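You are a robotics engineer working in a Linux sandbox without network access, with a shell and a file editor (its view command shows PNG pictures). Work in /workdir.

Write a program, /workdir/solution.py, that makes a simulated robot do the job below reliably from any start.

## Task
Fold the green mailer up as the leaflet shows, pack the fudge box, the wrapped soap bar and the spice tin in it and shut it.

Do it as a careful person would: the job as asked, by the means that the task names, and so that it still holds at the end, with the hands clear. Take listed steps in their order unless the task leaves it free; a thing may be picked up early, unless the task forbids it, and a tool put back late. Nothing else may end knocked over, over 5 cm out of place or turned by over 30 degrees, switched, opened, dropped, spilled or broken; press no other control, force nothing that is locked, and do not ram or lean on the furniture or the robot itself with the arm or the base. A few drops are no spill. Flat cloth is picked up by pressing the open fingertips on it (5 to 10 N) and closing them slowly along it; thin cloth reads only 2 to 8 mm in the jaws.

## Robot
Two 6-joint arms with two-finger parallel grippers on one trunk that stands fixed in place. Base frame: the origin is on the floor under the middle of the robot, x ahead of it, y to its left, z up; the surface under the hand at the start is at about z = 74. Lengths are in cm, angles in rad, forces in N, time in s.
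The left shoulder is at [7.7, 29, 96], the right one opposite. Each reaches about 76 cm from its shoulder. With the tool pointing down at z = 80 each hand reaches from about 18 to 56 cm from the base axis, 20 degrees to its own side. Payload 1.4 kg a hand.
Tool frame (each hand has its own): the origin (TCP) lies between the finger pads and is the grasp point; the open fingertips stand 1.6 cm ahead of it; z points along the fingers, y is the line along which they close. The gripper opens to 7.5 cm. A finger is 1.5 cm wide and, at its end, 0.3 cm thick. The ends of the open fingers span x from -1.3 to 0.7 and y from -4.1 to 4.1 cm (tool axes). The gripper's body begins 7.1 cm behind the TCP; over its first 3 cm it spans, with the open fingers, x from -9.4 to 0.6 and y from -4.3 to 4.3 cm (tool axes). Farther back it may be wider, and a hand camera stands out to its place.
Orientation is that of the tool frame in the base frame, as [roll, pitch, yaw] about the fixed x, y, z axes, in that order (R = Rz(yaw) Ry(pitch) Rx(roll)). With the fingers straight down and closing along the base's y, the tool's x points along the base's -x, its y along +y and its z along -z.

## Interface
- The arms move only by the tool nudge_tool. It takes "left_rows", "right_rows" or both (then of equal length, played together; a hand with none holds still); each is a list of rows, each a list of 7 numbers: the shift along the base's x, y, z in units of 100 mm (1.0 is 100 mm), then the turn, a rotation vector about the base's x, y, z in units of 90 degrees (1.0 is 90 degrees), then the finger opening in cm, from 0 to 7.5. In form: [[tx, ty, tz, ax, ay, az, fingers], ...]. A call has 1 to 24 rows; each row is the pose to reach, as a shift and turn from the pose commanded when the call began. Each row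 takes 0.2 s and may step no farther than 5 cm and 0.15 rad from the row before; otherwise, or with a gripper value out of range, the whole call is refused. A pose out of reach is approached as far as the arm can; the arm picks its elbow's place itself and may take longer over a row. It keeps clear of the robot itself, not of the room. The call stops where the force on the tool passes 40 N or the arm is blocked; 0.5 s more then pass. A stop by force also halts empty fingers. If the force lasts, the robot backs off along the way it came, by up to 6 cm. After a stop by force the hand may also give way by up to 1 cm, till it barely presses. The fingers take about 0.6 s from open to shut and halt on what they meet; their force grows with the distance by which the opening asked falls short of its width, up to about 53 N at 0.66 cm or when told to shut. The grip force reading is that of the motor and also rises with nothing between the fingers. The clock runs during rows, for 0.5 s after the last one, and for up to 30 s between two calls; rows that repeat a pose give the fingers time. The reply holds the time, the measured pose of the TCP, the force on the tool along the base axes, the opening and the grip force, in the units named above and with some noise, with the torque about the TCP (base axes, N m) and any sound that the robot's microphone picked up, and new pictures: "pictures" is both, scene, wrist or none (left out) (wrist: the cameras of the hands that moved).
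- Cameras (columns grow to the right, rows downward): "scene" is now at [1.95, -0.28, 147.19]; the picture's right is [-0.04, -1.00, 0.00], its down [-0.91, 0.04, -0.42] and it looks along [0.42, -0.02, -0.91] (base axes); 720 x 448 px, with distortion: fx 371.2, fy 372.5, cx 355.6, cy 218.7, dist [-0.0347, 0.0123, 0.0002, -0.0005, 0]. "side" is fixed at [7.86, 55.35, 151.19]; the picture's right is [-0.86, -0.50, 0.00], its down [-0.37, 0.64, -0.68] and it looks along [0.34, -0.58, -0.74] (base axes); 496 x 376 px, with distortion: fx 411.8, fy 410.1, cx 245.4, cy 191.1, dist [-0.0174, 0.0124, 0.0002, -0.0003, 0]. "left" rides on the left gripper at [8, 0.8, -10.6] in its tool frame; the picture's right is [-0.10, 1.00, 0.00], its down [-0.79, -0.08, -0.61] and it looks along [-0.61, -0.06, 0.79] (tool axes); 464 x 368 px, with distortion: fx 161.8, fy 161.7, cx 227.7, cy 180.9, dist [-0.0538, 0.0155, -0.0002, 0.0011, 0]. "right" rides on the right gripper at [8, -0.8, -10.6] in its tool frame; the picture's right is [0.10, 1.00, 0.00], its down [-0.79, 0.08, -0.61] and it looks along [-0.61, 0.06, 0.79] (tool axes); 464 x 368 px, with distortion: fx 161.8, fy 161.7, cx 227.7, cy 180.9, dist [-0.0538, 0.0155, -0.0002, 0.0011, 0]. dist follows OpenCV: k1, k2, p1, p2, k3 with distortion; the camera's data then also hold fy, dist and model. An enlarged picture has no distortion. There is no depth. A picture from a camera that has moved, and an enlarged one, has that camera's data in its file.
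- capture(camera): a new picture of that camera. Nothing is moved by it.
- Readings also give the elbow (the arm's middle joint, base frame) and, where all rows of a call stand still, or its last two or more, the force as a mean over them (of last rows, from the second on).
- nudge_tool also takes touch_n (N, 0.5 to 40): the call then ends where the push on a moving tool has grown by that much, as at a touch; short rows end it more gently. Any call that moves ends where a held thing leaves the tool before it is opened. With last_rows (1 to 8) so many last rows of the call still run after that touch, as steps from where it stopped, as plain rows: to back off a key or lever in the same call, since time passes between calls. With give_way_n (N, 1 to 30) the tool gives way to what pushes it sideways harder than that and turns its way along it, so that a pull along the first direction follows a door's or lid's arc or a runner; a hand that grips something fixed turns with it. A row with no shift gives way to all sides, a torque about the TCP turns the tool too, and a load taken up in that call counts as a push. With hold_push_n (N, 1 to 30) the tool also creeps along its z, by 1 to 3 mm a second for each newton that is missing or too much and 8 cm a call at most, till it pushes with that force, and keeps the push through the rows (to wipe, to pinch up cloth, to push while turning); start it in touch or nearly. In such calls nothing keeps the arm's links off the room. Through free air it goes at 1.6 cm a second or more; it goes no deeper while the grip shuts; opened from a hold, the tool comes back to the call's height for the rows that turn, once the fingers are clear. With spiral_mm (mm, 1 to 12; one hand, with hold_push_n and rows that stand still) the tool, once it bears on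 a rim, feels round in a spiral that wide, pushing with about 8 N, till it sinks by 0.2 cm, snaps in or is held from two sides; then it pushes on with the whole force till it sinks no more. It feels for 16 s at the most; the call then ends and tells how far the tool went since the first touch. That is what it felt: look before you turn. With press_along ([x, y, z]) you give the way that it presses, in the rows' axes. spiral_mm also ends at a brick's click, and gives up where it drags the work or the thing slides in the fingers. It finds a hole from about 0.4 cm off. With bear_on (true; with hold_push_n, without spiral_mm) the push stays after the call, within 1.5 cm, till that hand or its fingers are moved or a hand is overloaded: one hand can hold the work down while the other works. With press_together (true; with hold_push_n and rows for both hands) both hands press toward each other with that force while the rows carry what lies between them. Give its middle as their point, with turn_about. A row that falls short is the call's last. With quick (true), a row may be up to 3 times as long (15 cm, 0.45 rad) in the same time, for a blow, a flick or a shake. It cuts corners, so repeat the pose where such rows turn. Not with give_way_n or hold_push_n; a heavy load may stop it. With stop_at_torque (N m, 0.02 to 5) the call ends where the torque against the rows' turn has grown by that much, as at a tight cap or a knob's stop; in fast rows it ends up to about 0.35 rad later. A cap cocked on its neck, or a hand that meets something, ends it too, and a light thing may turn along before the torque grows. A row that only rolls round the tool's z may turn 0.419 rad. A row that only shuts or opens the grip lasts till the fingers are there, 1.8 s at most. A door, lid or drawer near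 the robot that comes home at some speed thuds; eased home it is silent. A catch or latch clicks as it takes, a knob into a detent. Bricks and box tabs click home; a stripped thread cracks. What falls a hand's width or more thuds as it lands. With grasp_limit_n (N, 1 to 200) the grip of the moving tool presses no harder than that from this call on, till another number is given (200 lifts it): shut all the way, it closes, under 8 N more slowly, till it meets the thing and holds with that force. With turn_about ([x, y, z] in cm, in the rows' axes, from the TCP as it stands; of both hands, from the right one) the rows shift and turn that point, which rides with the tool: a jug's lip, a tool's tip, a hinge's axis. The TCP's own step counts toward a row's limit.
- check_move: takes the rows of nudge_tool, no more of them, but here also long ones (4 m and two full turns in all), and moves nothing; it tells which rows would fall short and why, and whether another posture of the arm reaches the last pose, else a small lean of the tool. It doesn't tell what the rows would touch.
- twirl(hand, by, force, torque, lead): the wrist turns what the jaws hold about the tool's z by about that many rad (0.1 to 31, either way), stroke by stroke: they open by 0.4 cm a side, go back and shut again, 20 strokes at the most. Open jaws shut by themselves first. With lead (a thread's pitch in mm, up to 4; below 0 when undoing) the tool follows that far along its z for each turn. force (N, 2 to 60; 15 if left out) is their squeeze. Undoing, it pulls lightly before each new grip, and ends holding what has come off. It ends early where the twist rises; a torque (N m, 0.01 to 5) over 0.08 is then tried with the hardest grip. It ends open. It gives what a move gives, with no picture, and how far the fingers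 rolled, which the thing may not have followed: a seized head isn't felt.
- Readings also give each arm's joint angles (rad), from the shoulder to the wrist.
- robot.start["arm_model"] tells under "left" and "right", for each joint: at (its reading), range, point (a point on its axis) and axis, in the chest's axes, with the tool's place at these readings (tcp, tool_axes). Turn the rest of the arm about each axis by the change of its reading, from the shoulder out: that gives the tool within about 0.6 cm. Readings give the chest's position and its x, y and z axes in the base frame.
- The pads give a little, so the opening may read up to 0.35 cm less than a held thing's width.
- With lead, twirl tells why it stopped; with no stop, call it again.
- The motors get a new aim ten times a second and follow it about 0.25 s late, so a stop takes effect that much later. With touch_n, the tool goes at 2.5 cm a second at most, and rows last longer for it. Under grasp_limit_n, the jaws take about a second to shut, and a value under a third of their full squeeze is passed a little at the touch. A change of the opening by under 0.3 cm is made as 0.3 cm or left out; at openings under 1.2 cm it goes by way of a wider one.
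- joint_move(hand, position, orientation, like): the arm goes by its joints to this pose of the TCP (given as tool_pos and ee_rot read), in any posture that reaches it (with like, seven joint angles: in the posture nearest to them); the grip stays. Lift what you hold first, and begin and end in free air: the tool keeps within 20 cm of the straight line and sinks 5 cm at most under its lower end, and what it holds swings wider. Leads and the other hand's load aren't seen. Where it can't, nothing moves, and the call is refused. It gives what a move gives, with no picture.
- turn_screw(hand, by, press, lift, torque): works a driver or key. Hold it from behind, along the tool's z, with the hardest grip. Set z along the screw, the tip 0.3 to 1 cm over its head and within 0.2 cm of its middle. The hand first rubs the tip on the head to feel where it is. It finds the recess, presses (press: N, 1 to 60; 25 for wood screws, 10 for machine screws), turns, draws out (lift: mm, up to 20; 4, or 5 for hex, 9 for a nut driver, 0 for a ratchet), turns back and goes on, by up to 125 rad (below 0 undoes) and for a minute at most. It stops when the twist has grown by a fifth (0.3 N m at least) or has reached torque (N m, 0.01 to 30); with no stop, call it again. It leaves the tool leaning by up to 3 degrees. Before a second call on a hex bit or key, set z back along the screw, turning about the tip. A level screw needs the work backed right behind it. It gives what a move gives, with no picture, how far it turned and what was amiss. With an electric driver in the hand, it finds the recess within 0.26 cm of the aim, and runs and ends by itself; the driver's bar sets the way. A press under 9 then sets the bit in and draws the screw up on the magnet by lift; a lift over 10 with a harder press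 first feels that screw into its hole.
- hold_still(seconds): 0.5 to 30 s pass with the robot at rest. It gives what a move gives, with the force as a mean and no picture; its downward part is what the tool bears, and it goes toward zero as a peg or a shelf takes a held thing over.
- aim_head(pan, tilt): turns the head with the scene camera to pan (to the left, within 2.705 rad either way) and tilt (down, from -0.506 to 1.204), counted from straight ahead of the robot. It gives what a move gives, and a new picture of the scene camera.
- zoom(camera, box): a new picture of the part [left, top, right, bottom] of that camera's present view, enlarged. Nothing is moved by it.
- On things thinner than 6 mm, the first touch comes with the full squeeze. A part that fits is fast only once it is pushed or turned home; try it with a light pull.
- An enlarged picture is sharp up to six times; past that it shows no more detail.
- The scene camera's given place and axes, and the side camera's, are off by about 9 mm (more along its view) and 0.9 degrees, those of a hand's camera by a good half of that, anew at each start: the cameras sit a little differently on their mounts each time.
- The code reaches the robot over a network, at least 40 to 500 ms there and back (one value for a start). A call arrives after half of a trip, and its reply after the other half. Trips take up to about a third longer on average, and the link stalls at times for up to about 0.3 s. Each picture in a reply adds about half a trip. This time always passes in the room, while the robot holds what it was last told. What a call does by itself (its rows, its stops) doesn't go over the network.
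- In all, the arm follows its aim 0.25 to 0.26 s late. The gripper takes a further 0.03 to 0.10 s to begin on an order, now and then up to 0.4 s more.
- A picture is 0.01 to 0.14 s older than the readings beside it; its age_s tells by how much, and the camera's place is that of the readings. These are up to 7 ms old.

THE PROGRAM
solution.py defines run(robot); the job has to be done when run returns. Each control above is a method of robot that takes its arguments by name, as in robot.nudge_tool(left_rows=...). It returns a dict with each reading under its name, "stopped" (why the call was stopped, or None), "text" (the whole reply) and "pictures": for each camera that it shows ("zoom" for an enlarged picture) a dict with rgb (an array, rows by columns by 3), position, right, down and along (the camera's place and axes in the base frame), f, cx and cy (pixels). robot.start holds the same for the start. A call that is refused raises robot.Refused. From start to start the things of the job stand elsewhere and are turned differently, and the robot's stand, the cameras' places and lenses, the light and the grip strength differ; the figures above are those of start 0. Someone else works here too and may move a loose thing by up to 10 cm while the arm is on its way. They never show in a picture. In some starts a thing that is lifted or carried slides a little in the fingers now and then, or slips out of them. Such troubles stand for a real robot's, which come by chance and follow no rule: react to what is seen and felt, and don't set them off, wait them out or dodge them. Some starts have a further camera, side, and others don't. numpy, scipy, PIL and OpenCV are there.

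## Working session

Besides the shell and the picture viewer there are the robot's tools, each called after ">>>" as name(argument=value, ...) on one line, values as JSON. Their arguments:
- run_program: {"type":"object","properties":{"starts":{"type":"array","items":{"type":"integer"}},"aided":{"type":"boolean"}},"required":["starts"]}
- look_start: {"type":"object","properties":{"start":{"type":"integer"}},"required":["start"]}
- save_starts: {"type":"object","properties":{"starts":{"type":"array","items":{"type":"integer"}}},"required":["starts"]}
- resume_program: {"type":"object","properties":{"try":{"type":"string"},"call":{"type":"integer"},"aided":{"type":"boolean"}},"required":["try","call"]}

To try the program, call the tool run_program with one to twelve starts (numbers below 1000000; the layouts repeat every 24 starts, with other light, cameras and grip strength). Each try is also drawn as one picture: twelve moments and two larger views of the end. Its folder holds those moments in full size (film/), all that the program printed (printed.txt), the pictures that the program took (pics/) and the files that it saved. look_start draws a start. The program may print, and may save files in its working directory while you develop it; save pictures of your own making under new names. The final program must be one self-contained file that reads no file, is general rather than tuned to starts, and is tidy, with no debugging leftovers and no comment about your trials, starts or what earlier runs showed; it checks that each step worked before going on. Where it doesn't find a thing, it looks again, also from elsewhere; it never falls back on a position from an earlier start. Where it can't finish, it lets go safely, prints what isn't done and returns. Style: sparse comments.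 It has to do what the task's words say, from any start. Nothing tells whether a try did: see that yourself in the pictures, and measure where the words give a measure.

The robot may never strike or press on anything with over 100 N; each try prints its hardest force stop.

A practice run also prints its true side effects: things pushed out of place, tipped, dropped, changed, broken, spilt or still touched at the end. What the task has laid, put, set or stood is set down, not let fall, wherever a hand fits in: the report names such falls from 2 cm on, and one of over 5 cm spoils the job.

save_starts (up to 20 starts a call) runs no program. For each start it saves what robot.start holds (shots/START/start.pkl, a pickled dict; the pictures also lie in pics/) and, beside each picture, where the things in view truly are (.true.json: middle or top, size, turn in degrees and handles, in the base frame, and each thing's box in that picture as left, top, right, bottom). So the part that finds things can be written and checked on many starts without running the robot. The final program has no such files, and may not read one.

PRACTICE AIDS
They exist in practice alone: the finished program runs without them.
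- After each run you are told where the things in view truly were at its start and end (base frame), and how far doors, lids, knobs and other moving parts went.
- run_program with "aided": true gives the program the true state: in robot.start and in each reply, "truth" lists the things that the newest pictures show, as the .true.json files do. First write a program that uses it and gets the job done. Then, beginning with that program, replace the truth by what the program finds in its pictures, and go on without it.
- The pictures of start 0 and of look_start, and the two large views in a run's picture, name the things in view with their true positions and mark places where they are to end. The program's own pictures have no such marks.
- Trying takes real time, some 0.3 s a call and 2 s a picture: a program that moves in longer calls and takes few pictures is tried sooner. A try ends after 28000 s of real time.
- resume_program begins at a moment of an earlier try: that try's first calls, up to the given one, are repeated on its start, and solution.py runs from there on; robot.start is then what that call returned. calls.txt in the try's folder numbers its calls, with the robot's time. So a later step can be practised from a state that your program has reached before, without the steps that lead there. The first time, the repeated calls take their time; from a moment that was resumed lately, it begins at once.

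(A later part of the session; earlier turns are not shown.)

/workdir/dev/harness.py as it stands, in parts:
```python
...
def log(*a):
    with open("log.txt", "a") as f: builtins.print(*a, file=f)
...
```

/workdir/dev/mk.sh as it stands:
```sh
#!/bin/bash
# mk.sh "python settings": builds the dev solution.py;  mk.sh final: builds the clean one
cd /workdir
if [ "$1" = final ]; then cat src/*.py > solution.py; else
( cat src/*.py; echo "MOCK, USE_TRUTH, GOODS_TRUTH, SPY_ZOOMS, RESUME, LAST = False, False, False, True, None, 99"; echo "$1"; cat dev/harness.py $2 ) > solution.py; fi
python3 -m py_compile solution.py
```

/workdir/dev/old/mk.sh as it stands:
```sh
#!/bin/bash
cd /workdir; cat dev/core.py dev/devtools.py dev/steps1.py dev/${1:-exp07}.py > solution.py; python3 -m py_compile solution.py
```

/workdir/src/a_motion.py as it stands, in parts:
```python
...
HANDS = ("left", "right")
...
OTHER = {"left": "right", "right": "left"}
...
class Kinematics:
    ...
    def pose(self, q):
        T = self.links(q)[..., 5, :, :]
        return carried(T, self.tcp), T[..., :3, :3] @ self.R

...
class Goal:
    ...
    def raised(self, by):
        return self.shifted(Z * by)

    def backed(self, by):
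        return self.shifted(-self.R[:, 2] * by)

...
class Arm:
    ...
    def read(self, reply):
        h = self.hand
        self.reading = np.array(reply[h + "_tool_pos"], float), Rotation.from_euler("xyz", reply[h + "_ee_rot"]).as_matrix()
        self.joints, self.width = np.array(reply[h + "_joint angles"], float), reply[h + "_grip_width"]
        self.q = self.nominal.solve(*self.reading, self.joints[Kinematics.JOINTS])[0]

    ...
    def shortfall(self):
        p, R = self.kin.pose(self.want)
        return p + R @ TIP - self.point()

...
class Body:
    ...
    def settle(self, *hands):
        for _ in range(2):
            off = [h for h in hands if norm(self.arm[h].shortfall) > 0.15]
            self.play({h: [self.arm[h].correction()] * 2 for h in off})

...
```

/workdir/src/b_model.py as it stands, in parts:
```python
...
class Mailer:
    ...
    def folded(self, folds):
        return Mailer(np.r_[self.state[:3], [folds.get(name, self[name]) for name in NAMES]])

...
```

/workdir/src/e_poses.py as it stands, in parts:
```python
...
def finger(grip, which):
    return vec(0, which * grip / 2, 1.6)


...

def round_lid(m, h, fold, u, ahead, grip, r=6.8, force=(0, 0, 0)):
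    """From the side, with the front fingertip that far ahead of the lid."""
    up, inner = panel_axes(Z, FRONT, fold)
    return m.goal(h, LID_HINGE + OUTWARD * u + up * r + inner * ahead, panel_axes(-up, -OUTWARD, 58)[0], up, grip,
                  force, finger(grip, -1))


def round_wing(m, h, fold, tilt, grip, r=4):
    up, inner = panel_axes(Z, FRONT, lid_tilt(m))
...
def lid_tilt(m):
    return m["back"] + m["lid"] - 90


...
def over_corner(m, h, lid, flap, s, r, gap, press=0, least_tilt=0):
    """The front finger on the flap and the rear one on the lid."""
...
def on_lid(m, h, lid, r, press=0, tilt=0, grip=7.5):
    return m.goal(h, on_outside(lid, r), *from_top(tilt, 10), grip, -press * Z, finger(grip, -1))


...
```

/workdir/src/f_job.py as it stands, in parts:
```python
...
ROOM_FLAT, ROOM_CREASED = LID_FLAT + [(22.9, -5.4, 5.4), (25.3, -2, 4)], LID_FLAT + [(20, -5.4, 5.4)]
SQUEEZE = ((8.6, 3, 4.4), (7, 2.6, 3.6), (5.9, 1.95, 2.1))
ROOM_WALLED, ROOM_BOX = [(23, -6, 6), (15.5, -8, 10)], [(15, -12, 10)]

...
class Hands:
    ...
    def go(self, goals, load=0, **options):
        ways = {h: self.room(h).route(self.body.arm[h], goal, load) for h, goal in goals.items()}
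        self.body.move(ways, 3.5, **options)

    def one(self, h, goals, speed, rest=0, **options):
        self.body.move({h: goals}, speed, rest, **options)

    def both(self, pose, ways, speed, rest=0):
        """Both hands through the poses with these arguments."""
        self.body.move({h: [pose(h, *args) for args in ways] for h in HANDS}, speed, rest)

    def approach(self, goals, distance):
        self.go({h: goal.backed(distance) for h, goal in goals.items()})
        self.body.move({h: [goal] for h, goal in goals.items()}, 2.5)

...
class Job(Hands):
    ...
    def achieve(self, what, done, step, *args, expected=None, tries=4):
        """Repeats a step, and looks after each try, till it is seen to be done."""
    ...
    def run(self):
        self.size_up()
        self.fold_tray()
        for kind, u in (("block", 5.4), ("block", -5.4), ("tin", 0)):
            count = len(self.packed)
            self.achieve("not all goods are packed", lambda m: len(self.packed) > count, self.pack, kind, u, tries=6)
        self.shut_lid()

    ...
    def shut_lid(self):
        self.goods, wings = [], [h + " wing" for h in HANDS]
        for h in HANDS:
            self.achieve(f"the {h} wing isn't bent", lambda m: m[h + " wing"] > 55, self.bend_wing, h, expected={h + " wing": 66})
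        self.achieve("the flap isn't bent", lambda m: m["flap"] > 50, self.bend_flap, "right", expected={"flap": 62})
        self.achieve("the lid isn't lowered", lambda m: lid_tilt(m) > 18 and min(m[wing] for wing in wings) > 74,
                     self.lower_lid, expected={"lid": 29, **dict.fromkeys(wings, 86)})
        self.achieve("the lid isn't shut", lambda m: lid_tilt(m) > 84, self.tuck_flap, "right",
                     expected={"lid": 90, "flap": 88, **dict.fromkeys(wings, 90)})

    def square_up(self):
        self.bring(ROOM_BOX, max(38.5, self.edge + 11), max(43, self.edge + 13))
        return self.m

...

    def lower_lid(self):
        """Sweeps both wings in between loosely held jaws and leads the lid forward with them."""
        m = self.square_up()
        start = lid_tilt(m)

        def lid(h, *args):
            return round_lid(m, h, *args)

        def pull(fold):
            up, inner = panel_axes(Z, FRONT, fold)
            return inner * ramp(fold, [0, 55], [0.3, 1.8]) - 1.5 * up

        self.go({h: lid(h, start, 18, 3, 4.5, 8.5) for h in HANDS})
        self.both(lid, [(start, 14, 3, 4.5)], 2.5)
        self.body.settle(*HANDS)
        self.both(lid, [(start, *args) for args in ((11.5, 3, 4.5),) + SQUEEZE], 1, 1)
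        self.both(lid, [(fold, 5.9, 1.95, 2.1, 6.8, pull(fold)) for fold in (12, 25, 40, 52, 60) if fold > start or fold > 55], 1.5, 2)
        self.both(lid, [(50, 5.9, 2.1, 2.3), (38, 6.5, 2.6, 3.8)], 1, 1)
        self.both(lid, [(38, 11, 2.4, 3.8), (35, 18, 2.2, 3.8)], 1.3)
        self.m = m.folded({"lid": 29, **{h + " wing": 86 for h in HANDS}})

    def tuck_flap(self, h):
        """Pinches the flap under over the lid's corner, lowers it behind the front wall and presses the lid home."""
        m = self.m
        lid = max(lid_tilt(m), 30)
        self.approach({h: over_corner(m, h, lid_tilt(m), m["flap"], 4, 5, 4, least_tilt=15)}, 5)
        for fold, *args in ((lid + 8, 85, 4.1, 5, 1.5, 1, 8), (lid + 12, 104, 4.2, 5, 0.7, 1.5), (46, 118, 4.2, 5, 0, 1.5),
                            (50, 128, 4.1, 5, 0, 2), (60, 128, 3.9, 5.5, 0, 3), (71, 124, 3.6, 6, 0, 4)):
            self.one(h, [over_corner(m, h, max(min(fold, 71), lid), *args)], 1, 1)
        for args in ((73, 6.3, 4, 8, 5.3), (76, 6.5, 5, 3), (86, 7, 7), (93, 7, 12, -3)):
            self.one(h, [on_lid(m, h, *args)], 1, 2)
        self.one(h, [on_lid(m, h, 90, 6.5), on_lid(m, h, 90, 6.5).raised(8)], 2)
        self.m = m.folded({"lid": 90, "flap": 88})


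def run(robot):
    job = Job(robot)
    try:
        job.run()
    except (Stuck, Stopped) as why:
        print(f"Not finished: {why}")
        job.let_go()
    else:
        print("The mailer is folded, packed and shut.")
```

>>> resume_program(try="088_start7", call=546, aided=true)

```text
start 7: the program ran to its end; ended at 1298 s after 129 calls; force stops 0; side effects: gift box lid is still touched; gift box flap is still touched; gift box right side is still touched; picture: runs/089_start7/film.png
truly, at the start (base frame, cm): green mailer middle [36.7, -3.3, 74.1], turned -53.0 degrees; fudge box middle [35.0, -34.4, 75.0], turned -104.0 degrees; green mailer inside top [37.0, -3.1, 74.3], turned -53.0 degrees; wrapped soap bar middle [49.4, -33.0, 75.0], turned -94.0 degrees; spice tin middle [44.8, 30.7, 75.0], turned -104.0 degrees; green mailer right front ear middle [37.0, -18.1, 74.1], turned to -0.0 degrees (shut 90.0, open 0.0); green mailer front wall middle [29.7, -8.5, 74.1], turned to 0.0 degrees (shut 90.0, open 0.0); green mailer right outer wall middle [44.4, -13.7, 74.1], turned to -0.0 degrees (shut 90.0, open 0.0); green mailer right wall top middle [46.4, -16.4, 74.1], turned to 0.0 degrees (shut 90.0, open 0.0); green mailer left outer wall middle [28.9, 7.0, 74.1], turned to -0.0 degrees (shut 90.0, open 0.0); green mailer left wall top middle [26.9, 9.7, 74.1], turned to 0.0 degrees (shut 90.0, open 0.0); green mailer right inner wall middle [48.4, -19.1, 74.1], turned to 0.0 degrees (shut 90.0, open 0.0); green mailer left front ear middle [22.6, 1.2, 74.1], turned to -0.0 degrees (shut 90.0, open 0.0); green mailer left inner wall middle [24.9, 12.4, 74.1], turned to 0.0 degrees (shut 90.0, open 0.0); green mailer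 left back ear middle [36.3, 11.4, 74.1], turned to 0.0 degrees (shut 90.0, open 0.0); green mailer back wall middle [43.6, 1.9, 74.1], turned to -0.0 degrees (shut 90.0, open 0.0)
truly, at the end (base frame, cm): green mailer middle [26.6, -37.3, 79.1], turned 172.0 degrees; fudge box middle [21.8, -38.1, 80.7], turned 83.0 degrees; green mailer inside top [26.6, -37.7, 79.3], turned 172.0 degrees; wrapped soap bar middle [33.3, -37.8, 79.9], turned -97.0 degrees; spice tin middle [27.9, -39.2, 80.4], turned 72.0 degrees; green mailer tuck flap middle [27.0, -39.5, 97.2], turned to 83.3 degrees (shut 90.0, open 0.0); green mailer lid middle [26.4, -42.2, 91.4], turned to -6.4 degrees (shut 90.0, open 0.0); green mailer right lid wing middle [17.9, -38.7, 91.8], turned to 84.8 degrees (shut 90.0, open 0.0); green mailer left lid wing middle [36.2, -41.5, 91.1], turned to 67.2 degrees (shut 90.0, open 0.0); green mailer back wall middle [26.0, -42.5, 82.9], turned to 89.3 degrees (shut 90.0, open 0.0); green mailer left wall top middle [36.4, -37.9, 84.8], turned to 93.4 degrees (shut 90.0, open 0.0); green mailer right wall top middle [17.6, -35.2, 85.6], turned to 82.8 degrees (shut 90.0, open 0.0); green mailer left back ear middle [35.8, -41.4, 82.1], turned to 89.5 degrees (shut 90.0, open 0.0); green mailer left inner wall middle [35.8, -38.2, 81.8], turned to 85.9 degrees (shut 90.0, open 0.0); green mailer right inner wall middle [17.8, -35.6, 82.6], turned to 96.5 degrees (shut 90.0, open 0.0); green mailer front wall middle [27.6, -31.4, 81.4], turned to 89.8 degrees (shut 90.0, open 0.0)
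truly, parts that move: green mailer right front ear turns from 90 (shut) to 0 (open) degrees: -0 at the start, -0 to 89.5 on the way, 89.5 at the end; green mailer front wall turns from 90 (shut) to 0 (open) degrees: 0 at the start, 0 to 89.8 on the way, 89.8 at the end; green mailer right outer wall turns from 90 (shut) to 0 (open) degrees: -0 at the start, -0 to 89.6 on the way, 89.6 at the end; green mailer right wall top turns from 90 (shut) to 0 (open) degrees: 0 at the start, 0 to 86.6 on the way, 82.8 at the end; green mailer left outer wall turns from 90 (shut) to 0 (open) degrees: -0 at the start, -0 to 89.6 on the way, 89.6 at the end; green mailer left wall top turns from 90 (shut) to 0 (open) degrees: 0 at the start, 0 to 95.9 on the way, 93.4 at the end; green mailer right inner wall turns from 90 (shut) to 0 (open) degrees: 0 at the start, 0 to 96.5 on the way, 96.5 at the end; green mailer left front ear turns from 90 (shut) to 0 (open) degrees: -0 at the start, -0 to 89.5 on the way, 89.5 at the end
NOT FINISHED the lid isn't shut
steps 17 18 19 20 21 21 21 21 t 1296
```

```bash
cd /workdir; sed -E 's/ (fudge|soap|spice)\[[^]]*\]t[0-9]+//g' runs/089_start7/log.txt | cut -c1-170 | head -75
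```

```text
== 17 bend_wing ('left',) call 546 t 1004
 [547] l[16.7  6.1 12.3] d[-0.2  0.1  0.2] g6.0 r[16.3  5.9 12.6] d[-0.1  0.1  0.3] g6.0 | box(41.1,1.5,3) back=89 LO=90 LT=93 LI=86 LW=-3 RO=90 RT=86 RI=93
 [548] l[11.3  5.9 12.1] d[0.2 0.1 0.4] g6.0 r[11.2  5.7 12.4] d[0.  0.2 0.5] g6.0 | 
 [549] l[11.3  6.  12.1] d[ 0.2 -0.1  0.4] g0.2 r[11.1  6.  12.4] d[ 0.1 -0.1  0.5] g0.2 | 
 [551] l[ 7.   3.4 12.3] d[-0.1  0.4  0.2] g0.2 r[11.1  6.  12.4] d[ 0.1 -0.1  0.5] g0.2 | box(40.7,1.3,6) LW=129
 [552] l[ 9.9  3.1 12.2] d[-0.2  0.1  0.3] g0.2 r[11.   6.  12.4] d[ 0.2 -0.1  0.5] g0.2 | LW=69
 [553] l[ 9.7  3.1 12.3] d[-0.1  0.2  0.2] g3.0 r[11.   5.8 12.4] d[0.2 0.1 0.5] g3.0 | 
 [554] l[12.1 -2.3 12.8] d[-0.1  0.  -0.1] g3.0 r[17.3  6.  12.9] d[-0.1 -0.  -0. ] g3.0 | front=89
LOOK[558] (40.7,1.5,5) front=89 back=89? LO=90 LT=93 LI=86 LFE=90? LBE=90? LW=68 RO=90 RT=86 RI=93 RFE=90? RBE=90?
== 18 bend_wing ('right',) call 558 t 1032
 [560] l[11.7 -1.2 12.8] d[-0.2  0.1  0.3] g6.0 r[16.4  5.9 12.4] d[ 0.1 -0.2 -0. ] g6.0 | 
 [561] l[ 9.6  3.5 12.9] d[0. 0. 0.] g6.0 r[11.2  5.6 11.7] d[0.2 0.2 0.7] g6.0 | 
 [562] l[ 9.8  3.6 12.8] d[-0.1 -0.   0.2] g0.2 r[11.4  6.  11.9] d[ 0.1 -0.2  0.6] g0.2 | 
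 [564] l[10.5  3.9 12.7] d[-0.1  0.1  0.2] g0.2 r[ 7.1  3.7 12.3] d[-0.3  0.1  0.2] g0.2 | box(40.5,1.2,4) LW=46 RW=131
 [565] l[ 9.6  3.3 12.8] d[0.1 0.2 0.1] g0.2 r[ 9.8  3.3 12.2] d[-0.2 -0.1  0.3] g0.2 | LW=68 RW=70
 [566] l[ 9.7  3.4 12.9] d[-0.   0.1  0.1] g3.0 r[ 9.5  3.2 12.3] d[0.1 0.  0.2] g3.0 | 
 [567] l[12.  -2.1 12.8] d[-0.1  0.1  0.3] g3.0 r[11.9 -2.1 12.8] d[ 0.1 -0.2 -0.1] g3.0 | 
LOOK[571] (40.5,1.3,5) front=89 back=89? LO=90 LT=93 LI=86 LFE=90? LBE=90? LW=68 RO=90 RT=86 RI=93 RFE=90? RBE=90? RW=69
== 19 bend_flap ('right',) call 571 t 1069
 [572] r[ 2.9  2.1 24.5] d[ 0.1 -0.  -0.1] g6.0 | 
 [573] r[ 3.1  4.9 19.8] d[-0.1  0.   0. ] g6.0 | 
 [574] r[ 2.9  5.  20. ] d[ 0.1  0.3 -0.2] g0.2 | box(41.0,1.2,6) lid=5 flap=6
 [575] r[ 3.   3.5 17.6] d[0.  0.3 0.2] g0.2 | lid=1 flap=81
 [576] r[ 2.9  0.7 13.3] d[ 0.1 -0.   0. ] g7.1 | lid=4 flap=117
 [577] r[ 3.  -2.8 20. ] d[-0.  -0.1  0.1] g7.0 | lid=2 flap=61
 [578] | box(41.2,1.3,4)
LOOK[581] (41.2,1.3,4) front=90 back=89? flap=61 LO=90 LT=93 LI=86 LFE=90? LBE=90? LW=68 RO=90 RT=86 RI=93 RFE=90? RBE=90? RW=68
== 20 lower_lid () call 581 t 1092
 [582] l[18.1  4.7 14.4] d[-0.1  0.1  0.3] g4.5 r[18.1  4.7 14.5] d[-0.1  0.   0.2] g4.5 | 
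 [583] l[13.8  4.2 12.7] d[0.2 0.6 0.4] g4.5 r[13.7  4.4 12.3] d[0.3 0.4 0.8] g4.5 | 
 [584] l[14.   5.  12.7] d[ 0.  -0.3  0.3] g4.5 r[13.9  5.2 13.1] d[ 0.1 -0.4 -0.1] g4.5 | 
 [585] l[13.9  4.8 13.2] d[ 0.1  0.  -0.1] g4.5 r[13.8  4.6 13.1] d[ 0.2  0.2 -0.1] g4.5 | 
 [586] l[ 6.6  4.9 12.5] d[-0.7 -0.2  0.5] g2.1 r[ 6.6  5.  13. ] d[-0.7 -0.4  0. ] g2.1 | box(41.4,1.0,5) LW=138 RW=146
 [587] l[ 6.5 -0.4  8.2] d[-0.6 -0.3  0.7] g2.1 r[ 6.5 -0.6  8.4] d[-0.6 -0.1  0.5] g2.1 | lid=62
 [588] l[ 6.5  1.  11.1] d[-0.  -0.1  0.1] g3.8 r[ 6.5  1.  11. ] d[ 0.  -0.1  0.2] g3.8 | box(41.2,0.8,4) lid=30 LW=123 RW=134
 [589] l[18.1  1.7 11.8] d[-0.1 -0.2 -0.1] g3.8 r[18.1  1.7 11.8] d[-0.1 -0.2 -0.1] g3.8 | box(41.4,0.6,3) LW=83 RW=86
LOOK[593] (41.4,0.6,3) front=89 back=89? lid=29 flap=60 LO=90 LT=93 LI=86 LFE=90 LBE=90? LW=83 RO=90 RT=86 RI=93 RFE=90 RBE=90? RW=86
== 21 tuck_flap ('right',) call 593 t 1118
 [594] r[ 3.8 -1.6 21.6] d[0.6 0.3 0.2] g7.5 | 
 [595] r[ 2.8 -0.6 16.8] d[0.2 0.6 0.3] g7.5 | 
 [596] r[ 2.6 -1.4 13.4] d[ 0.4 -0.1 -0.1] g6.4 | flap=92
 [597] r[ 2.6 -0.4 12.8] d[ 0.4 -0.6 -1.7] g6.5 | base=3
  >>[598] stopped in row 3 (right hand): the held thing left the tool; the commanded pose is now the measured one
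 [599] r[ 2.4  0.9 11.1] d[ 0.6 -1.7 -1.2] g5.6 | base=0 lid=24 flap=121
  >>[600] stopped in row 2 (right hand): the held thing left the tool; the commanded pose is now the measured one
 [601] r[ 2.3  1.  10.3] d[ 0.7 -1.6 -0.8] g4.9 | flap=133
  >>[602] stopped in row 3 (right hand): the held thing left the tool; the commanded pose is now the measured one
 [603] r[2.4 0.5 9.7] d[ 0.6 -1.8 -1.2] g4.5 | box(40.5,0.6,1) LW=80
 [604] r[2.4 0.1 9.2] d[ 0.6 -2.1 -1.8] g4.5 | box(39.9,0.6,-0) lid=27 flap=125
 [605] r[ 2.6 -0.3  9.2] d[ 0.4 -2.7 -1.4] g5.4 | lid=18 flap=113
 [606] r[ 2.6 -2.   8.4] d[ 0.4 -2.3 -0.7] g7.5 | box(39.1,0.7,-0) lid=25 flap=89
 [607] r[ 2.7 -2.   8.3] d[ 0.3 -3.  -1.4] g7.5 | 
 [608] r[ 2.8 -1.7  8.4] d[ 0.2 -3.4 -2.1] g7.5 | 
 [609] r[ 3.4 -4.2 14.2] d[-0.4 -0.4  0.2] g7.5 | box(36.9,0.2,-1) lid=19 flap=70
 [610] | box(28.0,-36.4,-88) lid=-5 flap=96
LOOK[615] (28.0,-36.5,-89) base=-2 front=90 back=89 lid=-6 flap=96 LO=90? LT=93 LI=86 LFE=90? LBE=90? LW=80 RO=90 RT=85 RI=94 RFE=90? RBE=90? RW=86
== 21 tuck_flap ('right',) call 615 t 1154
 [616] r[ 4.2  5.5 23.3] d[ 0.2 -0.2 -0.2] g7.5 | box(28.3,-38.8,-86) lid=7 flap=78
 [617] r[ 3.5  6.  18. ] d[-0.5  0.5  0.4] g7.5 | flap=87
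 [618] r[ 2.7 -1.  13.3] d[ 0.3 -0.5 -0. ] g6.5 | box(28.4,-37.1,87) lid=26 flap=78
 [619] r[ 0.9  0.8 11.2] d[ 2.1 -1.8 -0.1] g6.3 | box(30.0,-36.8,85) lid=18 flap=102
  >>[620] stopped in row 3 (right hand): the held thing left the tool; the commanded pose is now the measured one
 [621] r[-0.6  0.4  9.8] d[ 3.6 -1.2  0.1] g5.6 | box(31.4,-35.1,86) lid=11 flap=120
  >>[622] stopped in row 2 (right hand): the held thing left the tool; the commanded pose is now the measured one
 [623] r[-1.8 -0.3  9.5] d[ 4.8 -0.3 -0. ] g5.1 | box(32.4,-33.4,87) lid=6
  >>[624] stopped in row 4 (right hand): the held thing left the tool; the commanded pose is now the measured one
 [625] r[-1.9 -0.8  8.9] d[ 4.9 -0.4 -0.4] g4.6 | box(32.5,-33.0,88) lid=15 flap=125
  >>[626] stopped in row 4 (right hand): the held thing left the tool; the commanded pose is now the measured one
 [627] r[-2.  -1.3  8.2] d[ 5.  -0.7 -0.9] g4.5 | lid=27
 [628] r[-1.7 -1.2  8.9] d[ 4.7 -1.8 -1. ] g5.3 | lid=10 flap=92
 [629] r[-1.7 -2.   8.9] d[ 4.7 -2.4 -1.1] g7.5 | 
 [630] r[-1.5 -2.   8.6] d[ 4.5 -3.1 -1.7] g7.5 | 
 [631] r[-1.4 -0.4  8.1] d[ 4.4 -4.7 -1.8] g7.5 | base=18 lid=28 RT=84
 [632] r[ 2.7 -4.3 14.5] d[ 0.3 -0.3 -0.1] g7.5 | box(31.6,-31.6,-90) base=0 lid=12 flap=78 RI=96
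 [633] | box(31.3,-36.6,89) base=-3 lid=-6 flap=96
```

View /workdir/runs/089_start7/film.png

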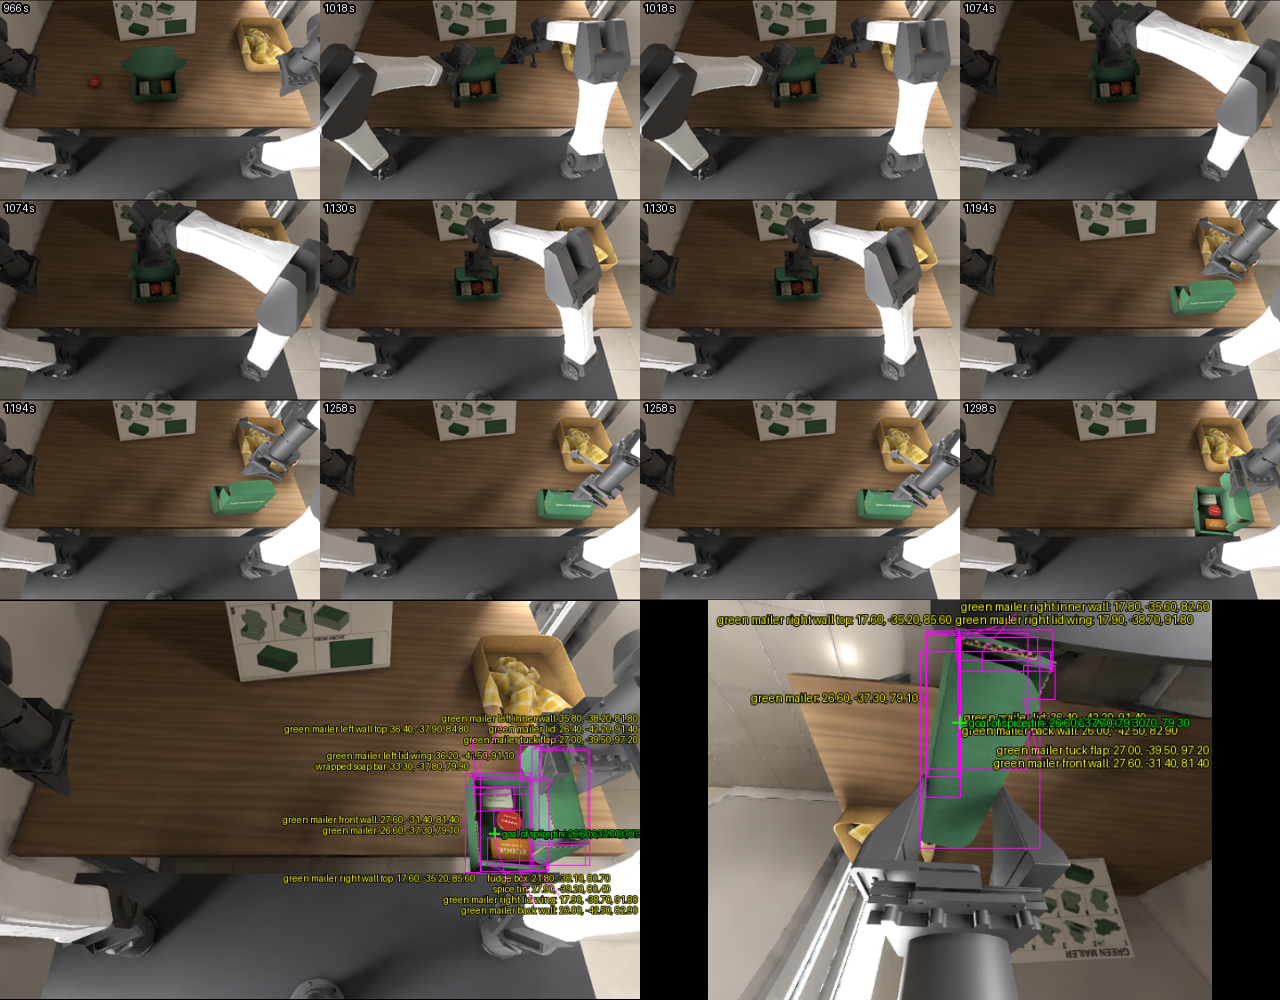

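```bash
cd /workdir; ls runs/076_start7 runs/076_start7/pics | head -30; cut -c1-220 runs/076_start7/log.txt | head -50; grep -n "def flap_point" -A4 dev/steps1.py; grep -n "def across" -A4 dev/steps1.py; grep -n "def on_lid" -A5 dev/steps1.py
```

```text
runs/076_start7:
calls.txt
ck_shut.pkl
ck_tucked.pkl
film
film.png
log.pkl
log.txt
pics
printed.txt
solution.py

runs/076_start7/pics:
383_zoom.json
383_zoom.png
392_zoom.json
392_zoom.png
393_zoom.json
393_zoom.png
399_zoom.json
399_zoom.png
400_zoom.json
400_zoom.png
402_zoom.json
402_zoom.png
403_zoom.json
403_zoom.png
r [ 3.5 -0.5 16.1] F[1. 0. 0.] X[-1.  0.  0.] g7.3
[312]  box [40.1, -0.4, 74.1] -85 tilt 0 | front=90 back=91 lid=30 flap=69 LO=90? LT=78 LI=101? LFE=90? LBE=90? LW=86 RO=90 RT=81 RI=98 RFE=90 RBE=90? RW=86
r [ 3.4 -2.1 13.2] F[ 1. -2.  1.] X[-1.  1. -1.] g6.4
[313]  box [40.1, -0.4, 74.1] -85 tilt 0 | front=90 back=91 lid=41 flap=76 LO=90? LT=78 LI=101? LFE=90? LBE=90? LW=88 RO=90 RT=81 RI=99 RFE=90 RBE=90? RW=88
r [ 3.4 -1.9 10.9] F[ 2. -3.  1.] X[-0.  1. -1.] g6.4
[314]  box [40.1, -0.4, 74.1] -85 tilt 0 | front=90 back=91 lid=46 flap=93 LO=90? LT=78 LI=101? LFE=90? LBE=90? LW=88 RO=90 RT=81 RI=99 RFE=90 RBE=90? RW=88
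r [ 3.3 -1.8 10.5] F[ 1. -2.  4.] X[-1.  2. -4.] g5.8
[315]  box [40.2, -0.4, 74.1] -84 tilt 0 | front=90 back=91 lid=48 flap=98 LO=90? LT=78 LI=101? LFE=90? LBE=90? LW=88 RO=90 RT=81 RI=99 RFE=90 RBE=90? RW=88
r [ 3.3 -1.5  9.5] F[-1. -0.  5.] X[-1.  1. -3.] g5.3
[316]  box [40.6, -0.3, 74.1] -83 tilt 0 | front=90 back=91 lid=56 flap=107 LO=90? LT=78 LI=101? LFE=90? LBE=90? LW=88 RO=90 RT=80 RI=99 RFE=90 RBE=90? RW=88
r [ 3.3 -1.8  8.1] F[-1.  2.  1.] X[-0. -0. -2.] g5.1
[317]  box [40.4, -0.4, 74.1] -83 tilt 0 | front=90 back=91 lid=63 flap=115 LO=90? LT=78 LI=101? LFE=90? LBE=90? LW=88 RO=90 RT=80 RI=99 RFE=90 RBE=90? RW=88
r [ 3.4 -2.3  6.8] F[-3.  2.  2.] X[-0. -1. -2.] g4.7
[318]  box [40.3, -0.5, 74.1] -83 tilt 0 | front=90 back=91 lid=72 flap=117 LO=90? LT=78 LI=101? LFE=90? LBE=90? LW=89 RO=90 RT=80 RI=99 RFE=90 RBE=90? RW=89
[320]  box [40.3, -0.5, 74.1] -83 tilt 0 | front=90 back=91 lid=72 flap=117 LO=90? LT=78 LI=101 LFE=90? LBE=90? LW=89 RO=90 RT=80 RI=99 RFE=90? RBE=90? RW=89
CHECKPOINT tucked call 320
r [ 3.3 -3.9  7.4] F[ 1. -1.  3.] X[-0. -1. -3.] g7.5
[321]  box [39.8, -0.5, 74.1] -85 tilt 0 | front=90 back=91 lid=72 flap=102 LO=90? LT=78 LI=101? LFE=90 LBE=90? LW=89 RO=90 RT=80 RI=99 RFE=90? RBE=90? RW=89
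r [ 3.3 -4.3  6.4] F[ 0. -0.  3.] X[-0. -2. -4.] g7.5
[322]  box [39.8, -0.5, 74.1] -85 tilt 0 | front=89 back=91 lid=85 flap=95 LO=90? LT=78 LI=101? LFE=90 LBE=90? LW=89 RO=90 RT=80 RI=99 RFE=90? RBE=90? RW=89
r [ 3.3 -4.3  5.9] F[ 1. -3. 10.] X[ -1.  -2. -10.] g7.5
[323]  box [39.8, -0.5, 74.1] -85 tilt 0 | front=89 back=91 lid=91 flap=88 LO=90? LT=78 LI=101? LFE=90 LBE=90? LW=89 RO=90 RT=80 RI=99 RFE=90? RBE=90? RW=89
[327] shut box [39.8, -0.5, 74.1] -85 tilt 0 | front=89 back=91? lid=91 flap=88? LO=90 LT=78 LI=102 LFE=90 LBE=90? LW=89 RO=90 RT=80 RI=99 RFE=90 RBE=90? RW=89
[330] later box [39.8, -0.5, 74.1] -85 tilt 0 | front=89 back=91? lid=91 flap=88? LO=90 LT=78 LI=102 LFE=90 LBE=90? LW=89 RO=90 RT=80 RI=99 RFE=90 RBE=90? RW=89
CHECKPOINT shut call 330
536:def flap_point(phi, beta, s, u=3):
537-    e, inner = lid_axes(phi + beta)
538-    return LID_HINGE + A(u, 0, 0) + lid_axes(phi)[0] * 11.05 + e * s - inner * 0.15, inner
539-def across(tilt, out=10):
540-    e = lid_axes(tilt)[0]; return -(e * np.cos(rad(out)) + OUTWARD * np.sin(rad(out))), OUTWARD
539:def across(tilt, out=10):
540-    e = lid_axes(tilt)[0]; return -(e * np.cos(rad(out)) + OUTWARD * np.sin(rad(out))), OUTWARD
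541-def bend_flap(b, m, h):
542-    def at(th, grip, s=2.6, press=0, phi=0, tilt=None, **k):
543-        p, inner = flap_point(phi, th - phi, s)
556:def on_lid(m, h, phi, r=6.5, press=0, tilt=0, grip=7.5):
557-    up, down = lid_axes(phi)
558-    return m.goal(h, LID_HINGE + A(3, 0, 0) + up * r - down * 0.15, *across(tilt), grip, A(0, 0, -press), at=A(0, -grip / 2, 1.6))
559-def tuck(b, m, h):
560-    p0, b0 = m.fold["lid"], m.fold["flap"]
561-    b.move(speed=3, **{h: [m.goal(h, A(20, -3, 21), lean(25), OUTWARD, 7.5, by_joints=True), corner(m, h, p0, b0, 3.8, 7.5, 5.5, by_joints=True), corner(m, h, p0, b0, 3.8, 7.5, 0.5)]}); print(tips(b, m, [h])); b.robot.state()
```

```bash
cd /workdir
python3 - <<'EOF'
p='src/f_job.py'; s=open(p).read()
a=s.index('    def lower_lid'); b=s.index('def run(robot)')
s=s[:a]+'''    def lower_lid(self):
        """Sweeps both wings in between loosely held jaws and leads the lid forward, till they are inside the side walls."""
        m = self.square_up()
        start = lid_tilt(m)

        def lid(h, *args):
            return round_lid(m, h, *args)

        self.go({h: lid(h, start, 18, 3, 4.5, 8.5) for h in HANDS})
        self.both(lid, [(start, 14, 3, 4.5)], 2.5)
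        self.body.settle(*HANDS)
        self.both(lid, [(start, *args) for args in ((11.5, 3, 4.5), (8.6, 3, 4.4), (7, 2.6, 3.6), (6.1, 1.95, 2.1))], 1, 1)
        self.both(lid, [(fold, 6.1, 1.95, 2.1, 6.8, fold / 30) for fold in (12, 25, 37, 47) if fold > min(start, 40)], 1.5, 2)
        self.m = m.folded({"lid": 46, **{h + " wing": 88 for h in HANDS}})

    def leave_wing(self, h):
        self.one(h, [round_lid(self.m, h, 46, *args) for args in ((6.6, 2.4, 3.6), (11, 2.3, 3.6), (18, 2.2, 3.6, 8))], 1.3)

    def tuck_lid(self, h):
        """Pinches the flap under over the lid's corner, lowers it behind the front wall and presses the lid home."""
        self.lower_lid()
        self.leave_wing(h)
        m, arm = self.m, self.body.arm[h]
        bending = [over_corner(m, h, 46, *args) for args in (
            (m["flap"], 4, 5, 4, 0, 10), (85, 4.1, 5, 1.5, 1, 5), (104, 4.2, 5, 0.7, 1.5), (118, 4.2, 5, 0, 1.5))]
        self.approach({h: bending[0]}, 4)
        self.one(h, bending[1:], 1, 1)
        self.leave_wing(OTHER[h])
        for args in ((50, 126, 4.1, 5, 0, 2), (60, 126, 3.9, 5.5, 0, 3), (71, 123, 3.6, 6, 0, 4)):
            self.one(h, [over_corner(m, h, *args)], 1, 1)
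        if arm.shortfall[2] < -1.2:
            self.one(h, bending[::-1] + [bending[0].backed(5)], 1.2)
            return
        for args in ((73, 6.3, 4, 8, 5.3), (76, 6.5, 5, 3), (86, 7, 7), (93, 7, 12, -3)):
            self.one(h, [on_lid(m, h, *args)], 1, 2)
        self.one(h, [on_lid(m, h, 90, 6.5), on_lid(m, h, 90, 6.5).raised(8)], 2)
        self.m = m.folded({"lid": 90, "flap": 88})


'''+s[b:]
a=s.index('        self.achieve("the lid isn\'t lowered"'); b=s.index('    def square_up')
s=s[:a]+'''        self.achieve("the lid isn't shut", lambda m: lid_tilt(m) > 84, self.tuck_lid, "right",
                     expected={"lid": 90, "flap": 88, **dict.fromkeys(wings, 90)}, tries=1)

'''+s[b:]
s=s.replace('SQUEEZE = ((8.6, 3, 4.4), (7, 2.6, 3.6), (5.9, 1.95, 2.1))\n','')
open(p,'w').write(s)
p='src/e_poses.py'; s=open(p).read()
s=s.replace('def round_lid(m, h, fold, u, ahead, grip, r=6.8, force=(0, 0, 0)):','def round_lid(m, h, fold, u, ahead, grip, r=6.8, pull=0):').replace('''up, grip,
                  force, finger(grip, -1))


def round_wing''','''up, grip,
                  (inner - up) * pull, finger(grip, -1))


def round_wing''')
open(p,'w').write(s)
EOF
python3 dev/mock.py 7; dev/mk.sh "USE_TRUTH=True; GOODS_TRUTH=False; RESUME=('089_start7',20); LAST=21"
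```

```text
layout 7
FINISHED
steps 1 2 3 4 5 6 7 8 9 11 13 14 15 16 17 18 19 20 t 775
   6 fold_ears: left keepout 0.0
   6 fold_ears: right keepout 0.0
   13 roll_side: right keepout 0.0
   18 bend_wing: arms gap -3.8
   cpu 18
```

>>> resume_program(try="089_start7", call=581, aided=true)

```text
start 7: the program ran to its end; ended at 1150 s after 28 calls; force stops 0; side effects: none; picture: runs/090_start7/film.png
truly, at the start (base frame, cm): green mailer middle [36.7, -3.3, 74.1], turned -53.0 degrees; fudge box middle [35.0, -34.4, 75.0], turned -104.0 degrees; green mailer inside top [37.0, -3.1, 74.3], turned -53.0 degrees; wrapped soap bar middle [49.4, -33.0, 75.0], turned -94.0 degrees; spice tin middle [44.8, 30.7, 75.0], turned -104.0 degrees; green mailer right front ear middle [37.0, -18.1, 74.1], turned to -0.0 degrees (shut 90.0, open 0.0); green mailer front wall middle [29.7, -8.5, 74.1], turned to 0.0 degrees (shut 90.0, open 0.0); green mailer right outer wall middle [44.4, -13.7, 74.1], turned to -0.0 degrees (shut 90.0, open 0.0); green mailer right wall top middle [46.4, -16.4, 74.1], turned to 0.0 degrees (shut 90.0, open 0.0); green mailer left outer wall middle [28.9, 7.0, 74.1], turned to -0.0 degrees (shut 90.0, open 0.0); green mailer left wall top middle [26.9, 9.7, 74.1], turned to 0.0 degrees (shut 90.0, open 0.0); green mailer right inner wall middle [48.4, -19.1, 74.1], turned to 0.0 degrees (shut 90.0, open 0.0); green mailer left front ear middle [22.6, 1.2, 74.1], turned to -0.0 degrees (shut 90.0, open 0.0); green mailer left inner wall middle [24.9, 12.4, 74.1], turned to 0.0 degrees (shut 90.0, open 0.0); green mailer left back ear middle [36.3, 11.4, 74.1], turned to 0.0 degrees (shut 90.0, open 0.0);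 green mailer back wall middle [43.6, 1.9, 74.1], turned to -0.0 degrees (shut 90.0, open 0.0)
truly, at the end (base frame, cm): green mailer middle [40.7, 1.3, 74.1], turned -85.0 degrees; fudge box middle [40.9, -4.0, 75.3], turned -173.0 degrees; green mailer inside top [41.1, 1.3, 74.3], turned -85.0 degrees; wrapped soap bar middle [40.2, 6.3, 75.3], turned 6.0 degrees; spice tin middle [40.9, 1.3, 75.3], turned 170.0 degrees; green mailer left wall top middle [39.9, 10.8, 80.2], turned to 92.7 degrees (shut 90.0, open 0.0); green mailer left front ear middle [36.7, 10.5, 77.1], turned to 89.5 degrees (shut 90.0, open 0.0); green mailer left outer wall middle [39.9, 11.1, 77.2], turned to 89.6 degrees (shut 90.0, open 0.0); green mailer left inner wall middle [40.0, 10.4, 77.2], turned to 86.7 degrees (shut 90.0, open 0.0); green mailer left lid wing middle [40.1, 10.0, 77.8], turned to 89.0 degrees (shut 90.0, open 0.0); green mailer right wall top middle [41.5, -8.2, 80.3], turned to 86.0 degrees (shut 90.0, open 0.0); green mailer right front ear middle [38.3, -8.4, 77.1], turned to 89.5 degrees (shut 90.0, open 0.0); green mailer right outer wall middle [41.5, -8.5, 77.2], turned to 89.6 degrees (shut 90.0, open 0.0); green mailer right inner wall middle [41.5, -7.8, 77.3], turned to 93.3 degrees (shut 90.0, open 0.0); green mailer right lid wing middle [41.5, -7.4, 77.8], turned to 89.0 degrees (shut 90.0, open 0.0)
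truly, parts that move: green mailer right front ear turns from 90 (shut) to 0 (open) degrees: -0 at the start, -0 to 89.5 on the way, 89.5 at the end; green mailer front wall turns from 90 (shut) to 0 (open) degrees: 0 at the start, 0 to 89.5 on the way, 89.2 at the end; green mailer right outer wall turns from 90 (shut) to 0 (open) degrees: -0 at the start, -0 to 89.6 on the way, 89.6 at the end; green mailer right wall top turns from 90 (shut) to 0 (open) degrees: 0 at the start, 0 to 86.5 on the way, 86 at the end; green mailer left outer wall turns from 90 (shut) to 0 (open) degrees: -0 at the start, -0 to 89.6 on the way, 89.6 at the end; green mailer left wall top turns from 90 (shut) to 0 (open) degrees: 0 at the start, 0 to 93.2 on the way, 92.7 at the end; green mailer right inner wall turns from 90 (shut) to 0 (open) degrees: 0 at the start, 0 to 93.3 on the way, 93.3 at the end; green mailer left front ear turns from 90 (shut) to 0 (open) degrees: -0 at the start, -0 to 89.5 on the way, 89.5 at the end
FINISHED
steps 20 t 1148
```

```bash
cd /workdir; cat > dev/l.sh <<'EOF'
#!/bin/bash
# l.sh [run] : compact log
r=${1:-$(ls /workdir/runs | tail -1)}
sed -E 's/ (fudge|soap|spice)\[[^]]*\]t[0-9]+//g; s/; the commanded pose.*//; s/stopped in row [0-9]+ //; s/\[ +/[/g; s/  +/ /g' /workdir/runs/$r/log.txt | cut -c1-190
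EOF
chmod +x dev/l.sh; dev/l.sh
```

```text
== 20 tuck_lid ('right',) call 581 t 1093
 [582] l[18. 4.7 14.5] d[-0. 0. 0.3] g4.5 r[18.1 4.8 14.6] d[-0.1 -0.1 0.1] g4.5 | box(41.2,1.3,4) back=90 flap=61 LO=90 LT=93 LI=86 LW=68 RO=90 RT=86 RI=93 RW=68
 [583] l[13.8 4.1 12.4] d[0.2 0.7 0.6] g4.5 r[13.8 4.3 12.2] d[0.2 0.4 0.8] g4.5 | 
 [584] l[14. 5. 12.7] d[0. -0.3 0.3] g4.5 r[13.9 4.8 13.1] d[0.1 -0. -0.1] g4.5 | 
 [585] l[13.9 4.6 13.1] d[0.1 0.1 -0.1] g4.5 r[13.9 5. 13.1] d[0.1 -0.3 -0.1] g4.5 | 
 [586] l[6.8 4.8 12.8] d[-0.7 -0.1 0.2] g2.1 r[6.8 5. 12.9] d[-0.7 -0.3 0.1] g2.1 | LW=140 RW=141
 [587] l[6.5 -0. 9.8] d[-0.4 0.1 0.5] g2.1 r[6.7 0.3 9.8] d[-0.6 -0.2 0.4] g2.1 | front=90 lid=45 LW=142
 [588] r[18.1 -0.3 11.2] d[-0.1 -0.1 0.3] g3.6 | box(41.0,1.2,6) RW=88
 [590] r[3.8 -3.2 17.3] d[0.3 0.1 0.1] g7.5 | 
 [591] r[3.5 -2.6 13.4] d[-0.5 0.1 0.2] g7.5 | flap=66
 [592] r[3.2 -1.7 10.8] d[-0.2 0.9 -0.9] g5.7 | flap=96
 [593] l[18. -0.1 11.5] d[-0. -0.3 0.1] g3.6 | LW=88
 [594] r[3.2 -1.7 10.1] d[-0.2 1. -0.6] g5.2 | lid=53 flap=106
 >>[595] (right hand): the held thing left the tool
 [596] r[3.2 -2. 8.5] d[-0.2 0.7 -0. ] g4.7 | lid=64 flap=115
 >>[597] (right hand): the held thing left the tool
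 [598] r[3.1 -2.4 6.9] d[-0.1 0.4 0.4] g4.5 | lid=76 flap=119
 [599] r[3.2 -2.7 7.6] d[-0.2 -0.3 0.3] g5.2 | flap=101
 [600] r[3.2 -4. 7.4] d[-0.2 -0.4 0.4] g7.5 | 
 [601] r[3.2 -4.3 6.3] d[-0.2 -0.8 0.6] g7.5 | lid=90 flap=90
 [602] r[3.3 -4.2 6.2] d[-0.3 -0.9 0.1] g7.5 | 
 [603] r[3.4 -4.4 14.1] d[-0.4 -0.2 0.3] g7.5 | 
LOOK[609] (40.8,1.1,5) front=89 back=89? lid=91 flap=88? LO=90 LT=93 LI=87 LFE=90 LBE=90? LW=89 RO=90 RT=86 RI=93 RFE=90 RBE=90? RW=89
PRINT FINISHED
PRINT steps 20 t 1148
```

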